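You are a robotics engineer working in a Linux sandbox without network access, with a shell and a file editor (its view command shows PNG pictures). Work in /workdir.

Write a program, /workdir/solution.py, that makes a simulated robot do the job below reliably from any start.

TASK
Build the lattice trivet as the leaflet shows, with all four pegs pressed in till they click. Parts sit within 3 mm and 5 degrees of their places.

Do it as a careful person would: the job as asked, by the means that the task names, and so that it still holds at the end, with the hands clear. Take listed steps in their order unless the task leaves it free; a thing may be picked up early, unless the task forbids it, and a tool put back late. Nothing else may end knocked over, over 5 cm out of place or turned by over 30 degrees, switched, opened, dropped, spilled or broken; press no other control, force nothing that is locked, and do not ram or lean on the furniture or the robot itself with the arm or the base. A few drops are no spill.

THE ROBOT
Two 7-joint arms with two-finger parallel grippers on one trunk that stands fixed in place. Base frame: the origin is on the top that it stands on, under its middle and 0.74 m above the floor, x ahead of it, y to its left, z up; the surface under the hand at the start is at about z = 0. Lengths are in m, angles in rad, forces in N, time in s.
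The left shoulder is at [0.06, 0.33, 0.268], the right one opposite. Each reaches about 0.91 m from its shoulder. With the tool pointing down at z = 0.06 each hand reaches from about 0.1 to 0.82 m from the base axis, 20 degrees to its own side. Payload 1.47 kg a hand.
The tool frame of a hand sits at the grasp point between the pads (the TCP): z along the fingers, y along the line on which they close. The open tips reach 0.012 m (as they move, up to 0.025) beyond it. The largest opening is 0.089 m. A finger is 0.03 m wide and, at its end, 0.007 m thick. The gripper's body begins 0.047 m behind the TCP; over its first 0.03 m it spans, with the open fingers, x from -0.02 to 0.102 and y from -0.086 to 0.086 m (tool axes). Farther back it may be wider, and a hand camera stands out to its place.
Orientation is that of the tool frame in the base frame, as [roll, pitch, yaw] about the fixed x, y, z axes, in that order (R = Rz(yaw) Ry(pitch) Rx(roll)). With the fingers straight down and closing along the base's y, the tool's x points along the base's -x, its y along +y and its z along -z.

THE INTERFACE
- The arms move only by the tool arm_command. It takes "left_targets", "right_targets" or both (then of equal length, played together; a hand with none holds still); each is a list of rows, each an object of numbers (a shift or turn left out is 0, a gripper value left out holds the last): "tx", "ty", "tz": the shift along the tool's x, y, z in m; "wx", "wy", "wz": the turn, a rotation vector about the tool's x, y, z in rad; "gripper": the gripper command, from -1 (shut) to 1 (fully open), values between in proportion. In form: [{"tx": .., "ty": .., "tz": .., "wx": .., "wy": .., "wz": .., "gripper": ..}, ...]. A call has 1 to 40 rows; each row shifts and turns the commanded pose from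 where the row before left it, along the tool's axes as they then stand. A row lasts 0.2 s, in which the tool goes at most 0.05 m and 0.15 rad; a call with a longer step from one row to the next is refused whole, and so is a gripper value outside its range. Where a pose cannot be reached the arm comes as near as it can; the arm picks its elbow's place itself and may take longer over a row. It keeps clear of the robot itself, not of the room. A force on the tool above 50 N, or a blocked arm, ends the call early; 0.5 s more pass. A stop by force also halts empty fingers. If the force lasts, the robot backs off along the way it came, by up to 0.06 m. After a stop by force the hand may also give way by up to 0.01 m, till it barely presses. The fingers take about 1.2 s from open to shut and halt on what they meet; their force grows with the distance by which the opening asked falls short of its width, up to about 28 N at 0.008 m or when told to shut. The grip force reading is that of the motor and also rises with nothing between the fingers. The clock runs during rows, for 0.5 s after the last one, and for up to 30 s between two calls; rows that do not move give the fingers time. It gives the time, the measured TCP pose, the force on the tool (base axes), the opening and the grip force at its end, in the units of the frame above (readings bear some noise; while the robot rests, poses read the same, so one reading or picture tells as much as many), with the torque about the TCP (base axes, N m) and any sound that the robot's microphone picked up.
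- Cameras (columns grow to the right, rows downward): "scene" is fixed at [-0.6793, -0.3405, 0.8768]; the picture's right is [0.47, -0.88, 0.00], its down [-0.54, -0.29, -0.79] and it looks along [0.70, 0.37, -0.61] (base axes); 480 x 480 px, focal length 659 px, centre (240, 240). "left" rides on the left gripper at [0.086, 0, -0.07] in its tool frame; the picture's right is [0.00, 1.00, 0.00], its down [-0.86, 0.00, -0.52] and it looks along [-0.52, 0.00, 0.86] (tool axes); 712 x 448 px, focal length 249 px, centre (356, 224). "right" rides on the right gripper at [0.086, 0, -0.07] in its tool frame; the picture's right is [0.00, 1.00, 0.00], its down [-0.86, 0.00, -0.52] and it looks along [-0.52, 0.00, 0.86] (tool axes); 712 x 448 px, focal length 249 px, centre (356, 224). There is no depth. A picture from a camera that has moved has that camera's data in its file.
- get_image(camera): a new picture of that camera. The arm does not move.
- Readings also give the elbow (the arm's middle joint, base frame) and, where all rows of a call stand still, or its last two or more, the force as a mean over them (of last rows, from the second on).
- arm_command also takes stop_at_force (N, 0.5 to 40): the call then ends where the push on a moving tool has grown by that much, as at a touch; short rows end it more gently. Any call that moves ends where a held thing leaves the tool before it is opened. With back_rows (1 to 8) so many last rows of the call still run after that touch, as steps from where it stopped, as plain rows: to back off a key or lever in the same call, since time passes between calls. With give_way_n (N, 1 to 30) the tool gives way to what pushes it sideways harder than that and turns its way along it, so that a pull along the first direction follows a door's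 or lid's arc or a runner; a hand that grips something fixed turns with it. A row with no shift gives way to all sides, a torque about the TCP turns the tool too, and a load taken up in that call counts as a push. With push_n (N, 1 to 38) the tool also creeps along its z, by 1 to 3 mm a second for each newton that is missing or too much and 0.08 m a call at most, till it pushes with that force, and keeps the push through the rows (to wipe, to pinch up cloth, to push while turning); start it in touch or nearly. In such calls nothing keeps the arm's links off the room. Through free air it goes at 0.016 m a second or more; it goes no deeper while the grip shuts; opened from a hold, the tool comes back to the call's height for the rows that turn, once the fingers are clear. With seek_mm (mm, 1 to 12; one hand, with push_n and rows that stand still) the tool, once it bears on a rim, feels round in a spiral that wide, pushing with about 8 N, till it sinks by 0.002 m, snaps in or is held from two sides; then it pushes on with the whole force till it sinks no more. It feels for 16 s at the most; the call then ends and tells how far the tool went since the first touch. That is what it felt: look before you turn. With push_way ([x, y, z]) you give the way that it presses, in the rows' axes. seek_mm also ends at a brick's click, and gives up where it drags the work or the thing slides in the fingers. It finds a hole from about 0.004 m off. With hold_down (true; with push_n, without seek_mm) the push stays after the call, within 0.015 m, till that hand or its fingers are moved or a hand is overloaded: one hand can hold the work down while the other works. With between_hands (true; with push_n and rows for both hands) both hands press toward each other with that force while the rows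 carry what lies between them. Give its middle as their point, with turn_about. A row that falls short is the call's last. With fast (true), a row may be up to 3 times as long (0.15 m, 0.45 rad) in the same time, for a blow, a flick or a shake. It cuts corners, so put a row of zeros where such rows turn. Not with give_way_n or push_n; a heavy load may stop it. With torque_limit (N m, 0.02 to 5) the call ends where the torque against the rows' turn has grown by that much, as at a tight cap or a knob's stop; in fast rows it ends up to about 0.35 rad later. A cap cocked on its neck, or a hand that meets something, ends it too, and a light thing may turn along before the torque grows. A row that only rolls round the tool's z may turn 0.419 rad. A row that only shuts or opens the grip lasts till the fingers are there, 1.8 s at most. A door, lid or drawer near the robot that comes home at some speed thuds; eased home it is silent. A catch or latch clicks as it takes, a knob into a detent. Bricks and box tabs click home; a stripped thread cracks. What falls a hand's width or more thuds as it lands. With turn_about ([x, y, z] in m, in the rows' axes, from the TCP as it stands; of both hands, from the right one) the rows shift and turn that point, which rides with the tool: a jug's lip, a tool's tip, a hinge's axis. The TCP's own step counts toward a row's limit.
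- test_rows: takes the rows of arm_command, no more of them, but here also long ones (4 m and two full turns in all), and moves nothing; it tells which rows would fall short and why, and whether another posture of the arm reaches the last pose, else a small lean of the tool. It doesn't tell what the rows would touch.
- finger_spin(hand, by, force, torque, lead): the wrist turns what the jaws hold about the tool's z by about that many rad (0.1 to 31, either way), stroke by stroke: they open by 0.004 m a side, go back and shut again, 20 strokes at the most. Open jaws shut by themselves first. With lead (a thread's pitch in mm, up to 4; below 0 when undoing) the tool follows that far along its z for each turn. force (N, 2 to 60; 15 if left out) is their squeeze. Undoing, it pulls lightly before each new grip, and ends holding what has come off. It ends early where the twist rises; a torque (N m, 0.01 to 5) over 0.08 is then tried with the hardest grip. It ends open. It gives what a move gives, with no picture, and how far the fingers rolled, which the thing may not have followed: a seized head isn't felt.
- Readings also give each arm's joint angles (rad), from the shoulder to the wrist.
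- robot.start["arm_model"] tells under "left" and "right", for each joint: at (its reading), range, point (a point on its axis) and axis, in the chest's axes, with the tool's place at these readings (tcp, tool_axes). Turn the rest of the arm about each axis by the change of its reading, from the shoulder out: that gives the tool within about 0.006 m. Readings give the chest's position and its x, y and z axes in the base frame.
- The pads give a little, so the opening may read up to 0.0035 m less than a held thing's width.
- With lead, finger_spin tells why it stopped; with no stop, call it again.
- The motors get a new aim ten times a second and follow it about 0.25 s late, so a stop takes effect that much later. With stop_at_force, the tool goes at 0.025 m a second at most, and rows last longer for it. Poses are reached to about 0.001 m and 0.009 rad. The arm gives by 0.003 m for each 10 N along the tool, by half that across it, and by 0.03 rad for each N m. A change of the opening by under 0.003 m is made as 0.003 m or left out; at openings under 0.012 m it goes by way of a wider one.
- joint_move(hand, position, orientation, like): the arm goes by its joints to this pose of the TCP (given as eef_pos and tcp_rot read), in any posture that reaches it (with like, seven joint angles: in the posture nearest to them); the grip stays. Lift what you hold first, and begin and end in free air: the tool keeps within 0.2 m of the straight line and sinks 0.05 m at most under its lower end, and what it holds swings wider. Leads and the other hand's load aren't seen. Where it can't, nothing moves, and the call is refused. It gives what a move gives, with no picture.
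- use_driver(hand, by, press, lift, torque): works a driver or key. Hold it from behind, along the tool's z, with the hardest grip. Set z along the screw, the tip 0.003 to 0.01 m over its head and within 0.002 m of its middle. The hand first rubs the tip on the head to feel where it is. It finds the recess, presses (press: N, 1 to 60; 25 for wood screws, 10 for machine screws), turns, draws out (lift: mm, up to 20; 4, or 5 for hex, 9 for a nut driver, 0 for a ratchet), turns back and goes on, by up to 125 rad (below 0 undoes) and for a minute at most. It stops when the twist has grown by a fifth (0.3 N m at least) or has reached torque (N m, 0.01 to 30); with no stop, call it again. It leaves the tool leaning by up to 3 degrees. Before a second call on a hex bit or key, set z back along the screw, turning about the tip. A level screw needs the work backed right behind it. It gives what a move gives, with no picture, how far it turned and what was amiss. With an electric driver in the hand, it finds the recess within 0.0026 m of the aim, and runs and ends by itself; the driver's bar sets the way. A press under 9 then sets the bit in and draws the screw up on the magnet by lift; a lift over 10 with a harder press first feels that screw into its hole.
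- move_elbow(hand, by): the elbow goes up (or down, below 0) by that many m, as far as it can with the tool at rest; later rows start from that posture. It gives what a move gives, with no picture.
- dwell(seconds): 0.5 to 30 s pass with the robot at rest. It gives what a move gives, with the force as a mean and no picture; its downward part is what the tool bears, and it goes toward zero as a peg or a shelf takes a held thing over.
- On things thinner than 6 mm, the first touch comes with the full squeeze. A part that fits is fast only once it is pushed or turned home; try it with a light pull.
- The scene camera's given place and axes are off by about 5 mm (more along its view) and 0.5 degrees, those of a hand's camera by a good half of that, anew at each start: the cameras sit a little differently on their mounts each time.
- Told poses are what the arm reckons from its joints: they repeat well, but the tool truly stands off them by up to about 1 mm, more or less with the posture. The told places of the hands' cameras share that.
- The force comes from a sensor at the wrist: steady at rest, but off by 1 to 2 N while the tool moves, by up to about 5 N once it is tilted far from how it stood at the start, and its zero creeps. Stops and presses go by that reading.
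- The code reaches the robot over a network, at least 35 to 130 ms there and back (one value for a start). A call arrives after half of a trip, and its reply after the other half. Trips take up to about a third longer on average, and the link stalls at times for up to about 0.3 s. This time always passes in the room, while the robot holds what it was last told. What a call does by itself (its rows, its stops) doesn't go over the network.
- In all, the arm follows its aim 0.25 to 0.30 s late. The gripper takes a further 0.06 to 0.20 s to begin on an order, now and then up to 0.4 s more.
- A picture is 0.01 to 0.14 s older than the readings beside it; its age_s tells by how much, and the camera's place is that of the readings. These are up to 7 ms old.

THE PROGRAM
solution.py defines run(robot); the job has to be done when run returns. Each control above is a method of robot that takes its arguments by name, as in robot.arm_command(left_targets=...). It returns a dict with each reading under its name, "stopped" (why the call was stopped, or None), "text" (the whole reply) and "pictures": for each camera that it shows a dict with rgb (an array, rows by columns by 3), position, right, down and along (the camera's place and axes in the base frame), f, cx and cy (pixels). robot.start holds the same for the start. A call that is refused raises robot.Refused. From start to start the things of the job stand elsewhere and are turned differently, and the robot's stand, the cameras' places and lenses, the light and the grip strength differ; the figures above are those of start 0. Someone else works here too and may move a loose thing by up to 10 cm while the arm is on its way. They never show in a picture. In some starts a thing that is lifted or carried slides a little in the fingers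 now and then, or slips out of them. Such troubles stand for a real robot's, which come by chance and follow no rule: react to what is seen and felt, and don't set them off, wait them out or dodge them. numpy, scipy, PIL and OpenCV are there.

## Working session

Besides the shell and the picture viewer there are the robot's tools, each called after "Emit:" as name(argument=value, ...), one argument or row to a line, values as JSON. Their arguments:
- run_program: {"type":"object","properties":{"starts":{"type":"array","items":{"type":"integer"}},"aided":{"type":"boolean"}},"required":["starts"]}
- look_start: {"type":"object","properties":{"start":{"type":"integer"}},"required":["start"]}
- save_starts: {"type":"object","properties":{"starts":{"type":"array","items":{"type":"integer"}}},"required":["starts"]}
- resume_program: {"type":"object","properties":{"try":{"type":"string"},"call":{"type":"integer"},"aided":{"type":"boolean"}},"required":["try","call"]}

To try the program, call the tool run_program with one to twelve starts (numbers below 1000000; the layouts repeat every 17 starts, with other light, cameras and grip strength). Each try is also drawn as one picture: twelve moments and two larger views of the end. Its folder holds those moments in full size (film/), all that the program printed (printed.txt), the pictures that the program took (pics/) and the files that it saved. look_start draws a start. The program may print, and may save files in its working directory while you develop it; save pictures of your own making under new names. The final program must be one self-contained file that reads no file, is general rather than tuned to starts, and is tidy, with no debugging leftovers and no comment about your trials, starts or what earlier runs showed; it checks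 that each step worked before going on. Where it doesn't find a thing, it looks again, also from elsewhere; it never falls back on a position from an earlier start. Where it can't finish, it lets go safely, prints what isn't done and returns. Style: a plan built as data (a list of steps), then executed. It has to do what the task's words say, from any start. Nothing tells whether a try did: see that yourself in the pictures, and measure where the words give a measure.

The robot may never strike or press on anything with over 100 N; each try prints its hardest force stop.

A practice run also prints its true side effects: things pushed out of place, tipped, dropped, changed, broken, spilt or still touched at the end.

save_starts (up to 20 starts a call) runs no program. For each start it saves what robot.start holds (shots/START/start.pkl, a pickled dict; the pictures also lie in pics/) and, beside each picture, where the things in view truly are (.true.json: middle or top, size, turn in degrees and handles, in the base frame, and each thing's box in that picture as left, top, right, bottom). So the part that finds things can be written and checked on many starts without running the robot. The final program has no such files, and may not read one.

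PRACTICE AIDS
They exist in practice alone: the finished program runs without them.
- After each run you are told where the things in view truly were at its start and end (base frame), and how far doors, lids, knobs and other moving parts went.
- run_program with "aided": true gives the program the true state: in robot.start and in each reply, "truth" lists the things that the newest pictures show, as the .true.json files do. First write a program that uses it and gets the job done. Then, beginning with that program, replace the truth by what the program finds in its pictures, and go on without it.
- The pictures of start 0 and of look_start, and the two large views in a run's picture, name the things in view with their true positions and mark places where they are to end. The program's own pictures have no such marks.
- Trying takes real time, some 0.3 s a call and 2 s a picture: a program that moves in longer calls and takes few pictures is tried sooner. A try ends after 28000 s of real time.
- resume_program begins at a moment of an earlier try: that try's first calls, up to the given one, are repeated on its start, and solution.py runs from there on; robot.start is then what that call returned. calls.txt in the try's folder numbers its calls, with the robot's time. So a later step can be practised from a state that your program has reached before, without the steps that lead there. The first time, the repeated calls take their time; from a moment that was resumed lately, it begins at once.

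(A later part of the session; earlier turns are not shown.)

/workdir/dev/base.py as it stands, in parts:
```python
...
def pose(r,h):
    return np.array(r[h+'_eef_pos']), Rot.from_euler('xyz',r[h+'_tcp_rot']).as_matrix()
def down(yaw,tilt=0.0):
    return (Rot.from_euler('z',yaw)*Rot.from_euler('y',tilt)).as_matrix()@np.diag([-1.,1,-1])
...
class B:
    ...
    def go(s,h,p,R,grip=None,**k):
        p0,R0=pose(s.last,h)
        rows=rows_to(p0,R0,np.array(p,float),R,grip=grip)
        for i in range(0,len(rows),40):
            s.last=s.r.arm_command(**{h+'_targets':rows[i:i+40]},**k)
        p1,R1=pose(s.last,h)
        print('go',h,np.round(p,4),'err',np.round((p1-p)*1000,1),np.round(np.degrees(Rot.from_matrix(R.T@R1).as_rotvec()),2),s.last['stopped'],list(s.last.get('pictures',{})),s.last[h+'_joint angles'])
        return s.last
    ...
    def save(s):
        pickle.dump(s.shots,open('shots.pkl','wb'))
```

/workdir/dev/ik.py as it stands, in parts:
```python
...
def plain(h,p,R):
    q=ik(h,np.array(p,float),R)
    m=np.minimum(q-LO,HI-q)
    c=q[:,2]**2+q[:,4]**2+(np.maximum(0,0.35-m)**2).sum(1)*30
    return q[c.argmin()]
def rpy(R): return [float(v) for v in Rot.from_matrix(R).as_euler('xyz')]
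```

```bash
cd /workdir; python3 -c "import matplotlib; print(matplotlib.__version__)"; python3 - <<'E'
import pickle,glob,numpy as np
L=pickle.load(open(sorted(glob.glob('runs/*'))[-1]+'/log.pkl','rb'))
for i,(tag,c,p,r,q,t) in enumerate(L):
    if tag=='x' and i>28: continue
    r=np.array(r); r[0]=(r[0]%(2*np.pi))-np.pi; r[2]-=0.733
    print(tag,' '.join('%5.1f'%v for v in c*1e3),'|',' '.join('%5.1f'%v for v in (np.array(p)-[.303,.162,.06])*1e3),'|',' '.join('%3.0f'%v for v in r*1e3),'|',' '.join('%3.0f'%v for v in (np.array(q)-L[0][4])*1e3))
E
```

```text
x   0.2   0.0   0.0   0.0 |   0.3   0.1   0.6 |   1   3  -2 |   0   0   0   0   0   0   0
x   0.4   0.0   0.0   0.0 |   0.3   0.0   0.5 |   1   3  -2 |   0   0   0   0   0   0   0
x   0.6   0.0   0.0   0.0 |   0.3   0.0   0.6 |   1   3  -2 |   0   0   0   0   0   0   0
x   0.8   0.0   0.0   0.0 |   0.3   0.0   0.6 |   1   3  -2 |   0   0   0   0   0   0   0
x   1.0   0.0   0.0   0.0 |   0.3   0.0   0.6 |   1   3  -2 |   0   0   0   0   0   0   0
x   1.2   0.0   0.0   0.0 |   0.3   0.0   0.6 |   1   3  -2 |   0   0   0   0   0   0   0
x   1.4   0.0   0.0   0.0 |   1.0  -0.9   0.6 |   1   3  -2 |   0   3   2  -3   0   0   2
x   1.6   0.0   0.0   0.0 |   1.0  -0.8   0.6 |   1   3  -2 |   0   3   2  -3   0   0   2
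x   1.8   0.0   0.0   0.0 |   1.8  -0.4   0.6 |   1   3  -2 |  -2   5   0  -5   0   0  -2
x   2.0   0.0   0.0   0.0 |   1.8  -0.5   0.6 |   1   3  -2 |  -2   5   0  -5   0   0  -2
x   2.2   0.0   0.0   0.0 |   1.8  -0.5   0.6 |   1   3  -2 |  -2   5   0  -5   0   0  -2
x   2.4   0.0   0.0   0.0 |   1.9  -0.5   0.6 |   1   3  -2 |  -2   5   0  -5   0   0  -2
x   2.6   0.0   0.0   0.0 |   1.9  -0.5   0.6 |   1   3  -2 |  -2   5   0  -5   0   0  -2
x   2.8   0.0   0.0   0.0 |   1.9  -0.5   0.6 |   1   3  -2 |  -2   5   0  -5   0   0  -2
x   3.0   0.0   0.0   0.0 |   1.8  -0.5   0.6 |   1   3  -2 |  -2   5   0  -5   0   0  -2
x   3.2   0.0   0.0   0.0 |   1.8  -0.5   0.6 |   1   3  -2 |  -2   5   0  -5   0   0  -2
x   3.4   0.0   0.0   0.0 |   1.8  -0.5   0.6 |   1   3  -2 |  -2   5   0  -5   0   0  -2
x   3.6   0.0   0.0   0.0 |   2.5  -0.1   0.4 |   1   3  -2 |  -3   7  -1  -7  -2   0  -3
x   3.8   0.0   0.0   0.0 |   2.4  -0.2   0.3 |   1   3  -2 |  -3   7  -1  -7  -2   0  -3
x   4.0   0.0   0.0   0.0 |   3.1  -0.9   0.2 |   1   3  -2 |  -2  10   0  -9  -2  -1  -2
x   3.8   0.0   0.0   0.0 |   3.1  -0.8   0.2 |   1   3  -2 |  -2  10   0  -9  -2  -1  -2
x   3.6   0.0   0.0   0.0 |   3.1  -0.9   0.2 |   1   3  -2 |  -2  10   0  -9  -2  -1  -2
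x   3.4   0.0   0.0   0.0 |   3.1  -0.9   0.2 |   1   3  -2 |  -2  10   0  -9  -2  -1  -2
x   3.2   0.0   0.0   0.0 |   1.4  -0.2   0.2 |   1   3  -2 |  -2   5   0  -3   0  -1  -2
x   3.0   0.0   0.0   0.0 |   1.6  -0.2   0.3 |   1   3  -2 |  -2   5   0  -5   0   0  -2
x   2.8   0.0   0.0   0.0 |   1.5  -0.2   0.3 |   1   3  -2 |  -2   5   0  -5   0   0  -2
x   2.6   0.0   0.0   0.0 |   1.5  -0.2   0.3 |   1   3  -2 |  -2   5   0  -5   0   0  -2
x   2.4   0.0   0.0   0.0 |   1.5  -0.2   0.3 |   1   3  -2 |  -2   5   0  -5   0   0  -2
x   2.2   0.0   0.0   0.0 |   1.6  -0.2   0.3 |   1   3  -2 |  -2   5   0  -5   0   0  -2
y  -0.0   0.3   0.0   0.0 |   0.2  -0.2   0.2 |   1   3  -2 |   0   0   2   0   0   0   0
y  -0.0   0.6   0.0   0.0 |   0.2  -0.2   0.2 |   1   3  -2 |   0   0   2   0   0   0   0
y  -0.0   0.9   0.0   0.0 |   0.2  -0.2   0.2 |   1   3  -2 |   0   0   2   0   0   0   0
y  -0.0   1.2   0.0   0.0 |  -0.3   1.0   0.1 |   1   3  -2 |  -2  -2   0   4   0   0  -2
y  -0.0   1.5   0.0   0.0 |  -0.3   0.9   0.1 |   1   3  -2 |  -2  -2   0   4   0   0  -2
y  -0.0   1.8   0.0   0.0 |  -0.3   0.9   0.1 |   1   3  -2 |  -2  -2   0   4   0   0  -2
y  -0.0   2.1   0.0   0.0 |  -0.3   0.9   0.1 |   1   3  -2 |  -2  -2   0   4   0   0  -2
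y  -0.0   2.4   0.0   0.0 |   0.5   2.5  -0.1 |   1   3  -2 |  -3  -4  -1   5   0   0  -5
y  -0.0   2.7   0.0   0.0 |   0.4   2.5  -0.1 |   1   3  -2 |  -3  -4  -1   4   0   0  -5
y  -0.0   3.0   0.0   0.0 |   0.4   2.4  -0.1 |   1   3  -2 |  -3  -4  -1   4   0   0  -5
y  -0.0   3.3   0.0   0.0 |   0.4   2.4  -0.1 |   1   3  -2 |  -3  -4  -1   4   0   0  -5
y  -0.0   3.6   0.0   0.0 |  -0.4   3.1  -0.1 |   1   3  -2 |  -5  -7  -3   7  -2   0  -7
y  -0.0   3.9   0.0   0.0 |  -0.4   3.1   0.0 |   1   3  -2 |  -5  -7  -3   7  -2   0  -7
y  -0.0   4.2   0.0   0.0 |  -0.4   3.1   0.0 |   1   3  -2 |  -5  -7  -3   7  -2   0  -7
y  -0.0   4.5   0.0   0.0 |   0.9   3.5   0.0 |   1   3  -2 |  -7  -5  -5   5  -2  -1  -8
z  -0.0   4.5  -0.5   0.0 |   0.8   3.4   0.0 |   1   3  -2 |  -7  -5  -5   5  -2  -1  -8
z  -0.0   4.5  -1.0   0.0 |   0.8   3.4   0.0 |   1   3  -2 |  -7  -5  -5   5  -2  -1  -8
z  -0.0   4.5  -1.5   0.0 |   0.8   3.5  -1.0 |   1   3  -2 |  -7  -2  -3   7  -2  -5  -8
z  -0.0   4.5  -2.0   0.0 |   0.8   3.5  -0.9 |   1   3  -2 |  -7  -2  -5   7  -2  -5  -8
z  -0.0   4.5  -2.5   0.0 |   0.7   3.5  -2.2 |   1   3  -2 |  -7   3  -3   7  -2 -10  -8
z  -0.0   4.5  -3.0   0.0 |   0.7   3.5  -2.1 |   1   3  -2 |  -7   3  -3   7  -2 -10  -8
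z  -0.0   4.5  -3.5   0.0 |   0.9   3.6  -3.1 |   1   3  -2 |  -7   7  -3   7  -2 -15  -8
z  -0.0   4.5  -4.0   0.0 |   0.9   3.6  -3.1 |   1   3  -2 |  -7   7  -3   7  -2 -15  -8
z  -0.0   4.5  -4.5   0.0 |   0.8   3.4  -4.4 |   1   3  -2 |  -7  12  -3   9  -2 -19  -8
z  -0.0   4.5  -5.0   0.0 |   0.8   3.4  -4.3 |   1   3  -2 |  -7  10  -3   9  -2 -19  -8
z  -0.0   4.5  -5.5   0.0 |   0.7   3.7  -5.2 |   2   3  -2 |  -7  16  -3   9  -2 -24  -8
z  -0.0   4.5  -6.0   0.0 |   0.7   3.7  -5.1 |   1   3  -2 |  -7  16  -3   9  -2 -24  -8
z  -0.0   4.5  -6.5   0.0 |   0.8   3.6  -6.3 |   2   3  -2 |  -7  19  -3   9  -2 -29  -8
z  -0.0   4.5  -7.0   0.0 |   0.8   3.6  -6.2 |   1   3  -2 |  -7  19  -3   9  -2 -29  -8
z  -0.0   4.5  -7.5   0.0 |   0.7   3.5  -7.2 |   2   3  -2 |  -7  24  -3   9  -2 -33  -8
z  -0.0   4.5  -8.0   0.0 |   0.7   3.5  -7.1 |   1   3  -2 |  -7  24  -3   9  -2 -33  -8
z  -0.0   4.5  -8.5   0.0 |   0.8   3.6  -8.1 |   1   3  -2 |  -7  28  -3  11  -2 -38  -8
z  -0.0   4.5  -9.0   0.0 |   0.8   3.6  -8.1 |   1   3  -2 |  -7  28  -3  11  -2 -38  -8
z  -0.0   4.5  -9.5   0.0 |   0.6   3.7  -9.3 |   1   3  -2 |  -9  33  -3  11  -2 -43  -8
z  -0.0   4.5 -10.0   0.0 |   0.6   3.7  -9.3 |   1   3  -2 |  -9  31  -3  11  -2 -43  -8
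w  -0.0   4.5 -10.0   2.0 |   0.6   3.7  -9.3 |   1   3  -2 |  -9  31  -3  11  -2 -43  -8
w  -0.0   4.5 -10.0   4.0 |   0.6   3.7  -9.3 |   1   3  -2 |  -9  31  -3  11  -2 -43  -8
w  -0.0   4.5 -10.0   6.0 |   0.6   3.7  -9.3 |   1   3  -2 |  -7  31  -3  11  -2 -43  -8
w  -0.0   4.5 -10.0   8.0 |   0.7   3.7  -9.3 |  -0   3 -10 |  -7  33  -3  11  -4 -43 -17
w  -0.0   4.5 -10.0  10.0 |   0.7   3.7  -9.3 |  -0   3 -10 |  -7  33  -3  11  -4 -43 -17
w  -0.0   4.5 -10.0  12.0 |   0.7   3.7  -9.3 |  -0   3 -10 |  -7  33  -3  11  -4 -43 -17
w  -0.0   4.5 -10.0  14.0 |   0.7   3.7  -9.3 |  -0   3 -10 |  -7  33  -3  11  -4 -43 -17
w  -0.0   4.5 -10.0  16.0 |   0.7   3.7  -9.3 |  -1   3 -19 |  -5  33  -5  11  -4 -43 -26
w  -0.0   4.5 -10.0  18.0 |   0.7   3.7  -9.4 |  -1   3 -19 |  -5  33  -5  11  -4 -43 -26
w  -0.0   4.5 -10.0  20.0 |   0.7   3.7  -9.3 |  -1   3 -19 |  -5  33  -5  11  -4 -43 -26
w  -0.0   4.5 -10.0  22.0 |   0.7   3.7  -9.3 |  -1   3 -19 |  -5  33  -5  11  -4 -43 -26
w  -0.0   4.5 -10.0  24.0 |   0.7   3.7  -9.3 |  -1   3 -19 |  -5  33  -5  11  -4 -43 -26
Z  -0.0   4.5  -6.0  24.0 |   0.6   3.8  -5.7 |  -1   3 -19 |  -5  17  -5  11  -4 -28 -26
Z  -0.0   4.5 -10.0  24.0 |   0.4   3.9  -9.5 |   2   3 -19 |  -7  31  -3  12  -4 -43 -26
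Z  -0.0   4.5  -6.0  24.0 |   0.4   4.1  -5.5 |  -1   3 -19 |  -7  14  -3  11  -2 -26 -26
Z  -0.0   4.5 -10.0  24.0 |   0.4   4.0  -9.3 |   2   3 -19 |  -7  31  -3  11  -2 -42 -26
Z  -0.0   4.5  -6.0  24.0 |   0.3   3.9  -5.6 |  -1   3 -19 |  -7  16  -3  11  -2 -28 -28
Z  -0.0   4.5 -10.0  24.0 |   0.4   4.0  -9.6 |  -1   3 -19 |  -9  31  -1  12  -2 -43 -28
Z  -0.0   4.5  -6.0  24.0 |   0.1   4.0  -5.3 |  -1   3 -19 |  -9  14  -1  11  -2 -26 -28
Z  -0.0   4.5 -10.0  24.0 |   0.6   3.9  -9.3 |  -1   3 -19 |  -9  31  -1  11  -2 -43 -28
Z  -0.0   4.5  -6.0  24.0 |   0.5   3.8  -5.7 |  -1   3 -19 |  -9  16  -1  11  -2 -28 -28
Z  -0.0   4.5 -10.0  24.0 |   0.7   3.9  -9.5 |  -1   3 -19 | -10  33   0  12  -2 -43 -28
Z  -0.0   4.5  -6.0  24.0 |   0.6   3.8  -5.5 |  -1   3 -19 | -10  16   0  11   0 -28 -28
Z  -0.0   4.5 -10.0  24.0 |   0.6   3.9  -9.3 |   2   3 -19 | -10  31   0  11  -2 -43 -28
S  -0.0   4.5  -6.0  24.0 |   0.5   4.0  -6.1 |  -1   3 -19 | -10  19   0  11   0 -29 -28
S  -0.0   4.5 -10.0  24.0 |   0.8   3.8  -9.8 |  -1   3 -19 | -12  33   2  11   0 -45 -28
S  -0.0   4.5  -6.0  24.0 |   0.0   3.9  -5.0 |  -1   3 -19 | -12  12   2  12   0 -26 -29
S  -0.0   4.5 -10.0  24.0 |  -0.1   4.3  -9.8 |   2   3 -19 | -12  31   2  14   0 -45 -28
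S  -0.0   4.5  -6.0  24.0 |   0.0   4.0  -5.4 |  -1   3 -19 | -12  12   2  12   2 -26 -29
S  -0.0   4.5 -10.0  24.0 |   0.1   3.9  -9.5 |  -1   3 -19 | -12  31   4  12   0 -43 -28
S  -0.0   4.5  -6.0  24.0 |   0.0   4.1  -5.4 |  -1   3 -19 | -12  14   4  12   2 -26 -28
S  -0.0   4.5 -10.0  24.0 |  -0.1   3.8  -9.3 |   2   3 -19 | -14  30   6  12   2 -42 -28
S  -0.0   4.5  -6.0  24.0 |   0.1   3.7  -5.6 |  -1   3 -19 | -14  16   6  11   2 -28 -29
S  -0.0   4.5 -10.0  24.0 |   0.1   3.9  -9.4 |   2   3 -19 | -14  30   6  12   2 -43 -28
S  -0.0   4.5  -6.0  24.0 |   0.2   3.8  -5.7 |  -1   3 -19 | -14  16   6  11   2 -28 -29
S  -0.0   4.5 -10.0  24.0 |   0.2   3.7  -9.3 |  -1   3 -19 | -16  31   7  12   2 -43 -29
G  -0.0   4.5  -6.0  24.0 |   0.3   3.9  -6.1 |  -1   3 -19 | -16  17   7  12   2 -29 -29
G  -0.0   4.5 -10.0  24.0 |   0.1   4.0  -9.5 |  -1   3 -19 | -16  31   7  12   2 -43 -29
G  -0.0   4.5  -6.0  24.0 |   0.0   3.8  -5.4 |  -1   3 -19 | -16  14   7  11   3 -26 -29
G  -0.0   4.5 -10.0  24.0 |   0.1   3.9  -9.2 |  -1   3 -19 | -17  30   9  12   3 -43 -29
G  -0.0   4.5  -6.0  24.0 |   0.1   3.9  -5.9 |  -1   3 -19 | -17  16   9  11   3 -28 -29
G  -0.0   4.5 -10.0  24.0 |   0.2   3.7  -9.4 |   2   3 -19 | -17  31   9  12   3 -43 -29
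G  -0.0   4.5  -6.0  24.0 |   0.2   3.5  -5.3 |  -1   3 -19 | -17  14   9  11   3 -26 -29
G  -0.0   4.5 -10.0  24.0 |   0.2   3.7  -9.5 |  -1   3 -19 | -17  33  11  12   3 -45 -29
G  -0.0   4.5  -6.0  24.0 |   0.1   3.6  -5.3 |  -1   3 -19 | -17  16  11  11   5 -26 -29
G  -0.0   4.5 -10.0  24.0 |   0.3   3.5  -9.9 |  -1   3 -19 | -19  35  11  12   3 -47 -29
G  -0.0   4.5  -6.0  24.0 |   0.0   3.5  -5.7 |  -1   3 -19 | -19  14  13  12   5 -28 -29
G  -0.0   4.5 -10.0  24.0 |  -0.3   3.6  -9.5 |   2   3 -19 | -19  31  13  12   5 -43 -29Traceback (most recent call last):
  File "<string>", line 1, in <module>
    import matplotlib; print(matplotlib.__version__)
    ^^^^^^^^^^^^^^^^^
ModuleNotFoundError: No module named 'matplotlib'
```

```bash
cd /workdir; cat dev/base.py dev/ik.py > solution.py; cat >> solution.py <<'E'
def run(robot):
    b=B(robot); rad=np.radians
    def jm(h,p,yaw,tilt=0):
        R=down(rad(yaw),rad(tilt)); q=plain(h,p,R)
        try:
            b.last=robot.joint_move(hand=h,position=list(map(float,p)),orientation=rpy(R),like=list(q))
        except robot.Refused as e:
            print('refused',h,p,yaw,e)
    def snap(h,tag):
        r=robot.get_image(camera=h)
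        b.shots.append(dict(tag=tag,hand=h,pic=r['pictures'][h],truth=r.get('truth'),read={k:v for k,v in b.last.items() if k not in('pictures','truth','arm_model')}))
    import io,contextlib
    with contextlib.redirect_stdout(io.StringIO()):
        for h in('left','right'):
            p,R=pose(b.last,h); b.go(h,[p[0],p[1],0.36],R,grip=-0.5)
    jm('right',[0.30,-0.36,0.36],150)
    jm('left',[0.45,0.40,0.35],180,15); snap('left','over')
    jm('left',[0.40,0.22,0.35],190,15); snap('left','over')
    f=[t for t in robot.start['truth'] if t['name']=='trivet frame'][0]['centre']
    az=np.degrees(np.arctan2(f[1]-0.33,f[0]-0.06))
    for d in (100,180,260): jm('left',[f[0],f[1],0.16],az+d); snap('left','cal')
    jm('left',[0.3,0.3,0.35],180)
    jm('left',[0.25,0.58,0.35],180,15); snap('left','over')
    jm('right',[0.28,-0.18,0.35],180,15); snap('right','over')
    jm('right',[0.28,0.0,0.35],200,15); snap('right','over')
    az=np.degrees(np.arctan2(f[1]+0.33,f[0]-0.06))
    for d in (100,180,260): jm('right',[f[0],f[1],0.16],az+d); snap('right','cal')
    b.save()
E
```

```text
(no output)
```

Emit:
run_program(
  starts=[12,9,4],
  aided=true,
)

```text
start 12: the program ran to its end; ended at 33 s after 26 calls; force stops 0; side effects: none; picture: runs/007_start12/film.png
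truly, at the start (base frame, m): trivet frame middle [0.207, 0.187, 0.013], turned -90.0 degrees; dark slat middle [0.233, 0.355, 0.01], turned -14.0 degrees; pale slat middle [0.201, 0.059, 0.01], turned 3.0 degrees; dark slat middle [0.2, 0.429, 0.01], turned -4.0 degrees; pale slat middle [0.199, 0.02, 0.01], turned -3.0 degrees; dark slat middle [0.175, 0.473, 0.01], turned -4.0 degrees; pale slat middle [0.178, -0.02, 0.01], turned 4.0 degrees; dark slat middle [0.193, 0.503, 0.01], turned 0.0 degrees; pale slat middle [0.168, -0.067, 0.01], turned -2.0 degrees; keeper bar middle [0.126, 0.573, 0.005], turned -24.0 degrees; keeper bar middle [0.108, -0.153, 0.005], turned -25.0 degrees; black peg middle [0.356, 0.193, 0.019], turned -84.0 degrees; black peg middle [0.361, 0.143, 0.019], turned -84.0 degrees; black peg middle [0.366, 0.093, 0.019], turned -84.0 degrees; black peg middle [0.371, 0.044, 0.019], turned -84.0 degrees; lattice trivet leaflet middle [0.507, 0.225, 0.133], turned -88.0 degrees
truly, at the end (base frame, m): trivet frame middle [0.207, 0.187, 0.013], turned -90.0 degrees; dark slat middle [0.233, 0.355, 0.01], turned -14.0 degrees; pale slat middle [0.201, 0.059, 0.01], turned 3.0 degrees; dark slat middle [0.2, 0.429, 0.01], turned -4.0 degrees; pale slat middle [0.199, 0.02, 0.01], turned -3.0 degrees; dark slat middle [0.175, 0.473, 0.01], turned -4.0 degrees; pale slat middle [0.178, -0.02, 0.01], turned 4.0 degrees; dark slat middle [0.193, 0.503, 0.01], turned 0.0 degrees; pale slat middle [0.168, -0.067, 0.01], turned -2.0 degrees; keeper bar middle [0.126, 0.573, 0.005], turned -24.0 degrees; keeper bar middle [0.108, -0.153, 0.005], turned -25.0 degrees; black peg middle [0.356, 0.193, 0.019], turned -84.0 degrees; black peg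 middle [0.361, 0.143, 0.019], turned -84.0 degrees; black peg middle [0.366, 0.093, 0.019], turned -84.0 degrees; black peg middle [0.371, 0.044, 0.019], turned -84.0 degrees; peg block middle [0.363, 0.118, 0.009], turned -84.0 degrees
refused right [0.207, 0.187, 0.16] 334.12781614652135 it found no way there; nothing moved

start 9: the program ran to its end; ended at 38 s after 26 calls; force stops 0; side effects: none; picture: runs/007_start9/film.png
truly, at the start (base frame, m): trivet frame middle [0.263, 0.107, 0.013], turned -127.0 degrees; dark slat middle [0.339, 0.242, 0.01], turned -30.0 degrees; pale slat middle [0.183, -0.014, 0.01], turned -38.0 degrees; dark slat middle [0.485, 0.179, 0.01], turned -39.0 degrees; pale slat middle [0.146, -0.037, 0.01], turned -47.0 degrees; dark slat middle [0.464, 0.256, 0.01], turned -48.0 degrees; pale slat middle [0.121, -0.102, 0.01], turned -44.0 degrees; dark slat middle [0.449, 0.355, 0.01], turned -48.0 degrees; pale slat middle [0.093, -0.125, 0.01], turned -43.0 degrees; keeper bar middle [0.583, 0.341, 0.005], turned -23.0 degrees; keeper bar middle [-0.01, -0.097, 0.005], turned -44.0 degrees; black peg middle [0.391, -0.015, 0.019], turned -137.0 degrees; black peg middle [0.354, -0.049, 0.019], turned -137.0 degrees; black peg middle [0.317, -0.083, 0.019], turned -137.0 degrees; black peg middle [0.281, -0.117, 0.019], turned -137.0 degrees; lattice trivet leaflet middle [0.552, -0.087, 0.133], turned -140.0 degrees
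truly, at the end (base frame, m): trivet frame middle [0.263, 0.107, 0.013], turned -127.0 degrees; dark slat middle [0.339, 0.242, 0.01], turned -30.0 degrees; pale slat middle [0.183, -0.014, 0.01], turned -38.0 degrees; dark slat middle [0.485, 0.179, 0.01], turned -39.0 degrees; pale slat middle [0.146, -0.037, 0.01], turned -47.0 degrees; dark slat middle [0.464, 0.256, 0.01], turned -48.0 degrees; pale slat middle [0.121, -0.102, 0.01], turned -44.0 degrees; dark slat middle [0.449, 0.355, 0.01], turned -48.0 degrees; pale slat middle [0.093, -0.125, 0.01], turned -43.0 degrees; keeper bar middle [0.583, 0.341, 0.005], turned -23.0 degrees; keeper bar middle [-0.01, -0.097, 0.005], turned -44.0 degrees; black peg middle [0.391, -0.015, 0.019], turned -137.0 degrees; black peg middle [0.354, -0.049, 0.019], turned -137.0 degrees; black peg middle [0.317, -0.083, 0.019], turned -137.0 degrees; black peg middle [0.281, -0.117, 0.019], turned -137.0 degrees; peg block middle [0.336, -0.066, 0.009], turned -137.0 degrees

start 4: the program ran to its end; ended at 35 s after 26 calls; force stops 0; side effects: none; picture: runs/007_start4/film.png
truly, at the start (base frame, m): trivet frame middle [0.275, 0.1, 0.013], turned -118.0 degrees; dark slat middle [0.392, 0.219, 0.01], turned -51.0 degrees; pale slat middle [0.176, -0.009, 0.01], turned -43.0 degrees; dark slat middle [0.434, 0.25, 0.01], turned -47.0 degrees; pale slat middle [0.188, -0.088, 0.01], turned -36.0 degrees; dark slat middle [0.438, 0.298, 0.01], turned -52.0 degrees; pale slat middle [0.121, -0.094, 0.01], turned -40.0 degrees; dark slat middle [0.464, 0.335, 0.01], turned -49.0 degrees; pale slat middle [0.108, -0.13, 0.01], turned -45.0 degrees; keeper bar middle [0.589, 0.332, 0.005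], turned -67.0 degrees; keeper bar middle [0.098, -0.218, 0.005], turned -68.0 degrees; black peg middle [0.493, 0.089, 0.019], turned -135.0 degrees; black peg middle [0.457, 0.054, 0.019], turned -135.0 degrees; black peg middle [0.421, 0.018, 0.019], turned -135.0 degrees; black peg middle [0.386, -0.017, 0.019], turned -135.0 degrees; lattice trivet leaflet middle [0.558, -0.06, 0.133], turned -133.0 degrees
truly, at the end (base frame, m): trivet frame middle [0.275, 0.1, 0.013], turned -118.0 degrees; dark slat middle [0.392, 0.219, 0.01], turned -51.0 degrees; pale slat middle [0.176, -0.009, 0.01], turned -43.0 degrees; dark slat middle [0.434, 0.25, 0.01], turned -47.0 degrees; pale slat middle [0.188, -0.088, 0.01], turned -36.0 degrees; dark slat middle [0.438, 0.298, 0.01], turned -52.0 degrees; pale slat middle [0.121, -0.094, 0.01], turned -40.0 degrees; dark slat middle [0.464, 0.335, 0.01], turned -49.0 degrees; pale slat middle [0.108, -0.13, 0.01], turned -45.0 degrees; keeper bar middle [0.589, 0.332, 0.005], turned -67.0 degrees; keeper bar middle [0.098, -0.218, 0.005], turned -68.0 degrees; black peg middle [0.493, 0.089, 0.019], turned -135.0 degrees; black peg middle [0.457, 0.054, 0.019], turned -135.0 degrees; black peg middle [0.421, 0.018, 0.019], turned -135.0 degrees; black peg middle [0.386, -0.017, 0.019], turned -135.0 degrees; peg block middle [0.439, 0.036, 0.009], turned -135.0 degrees
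```

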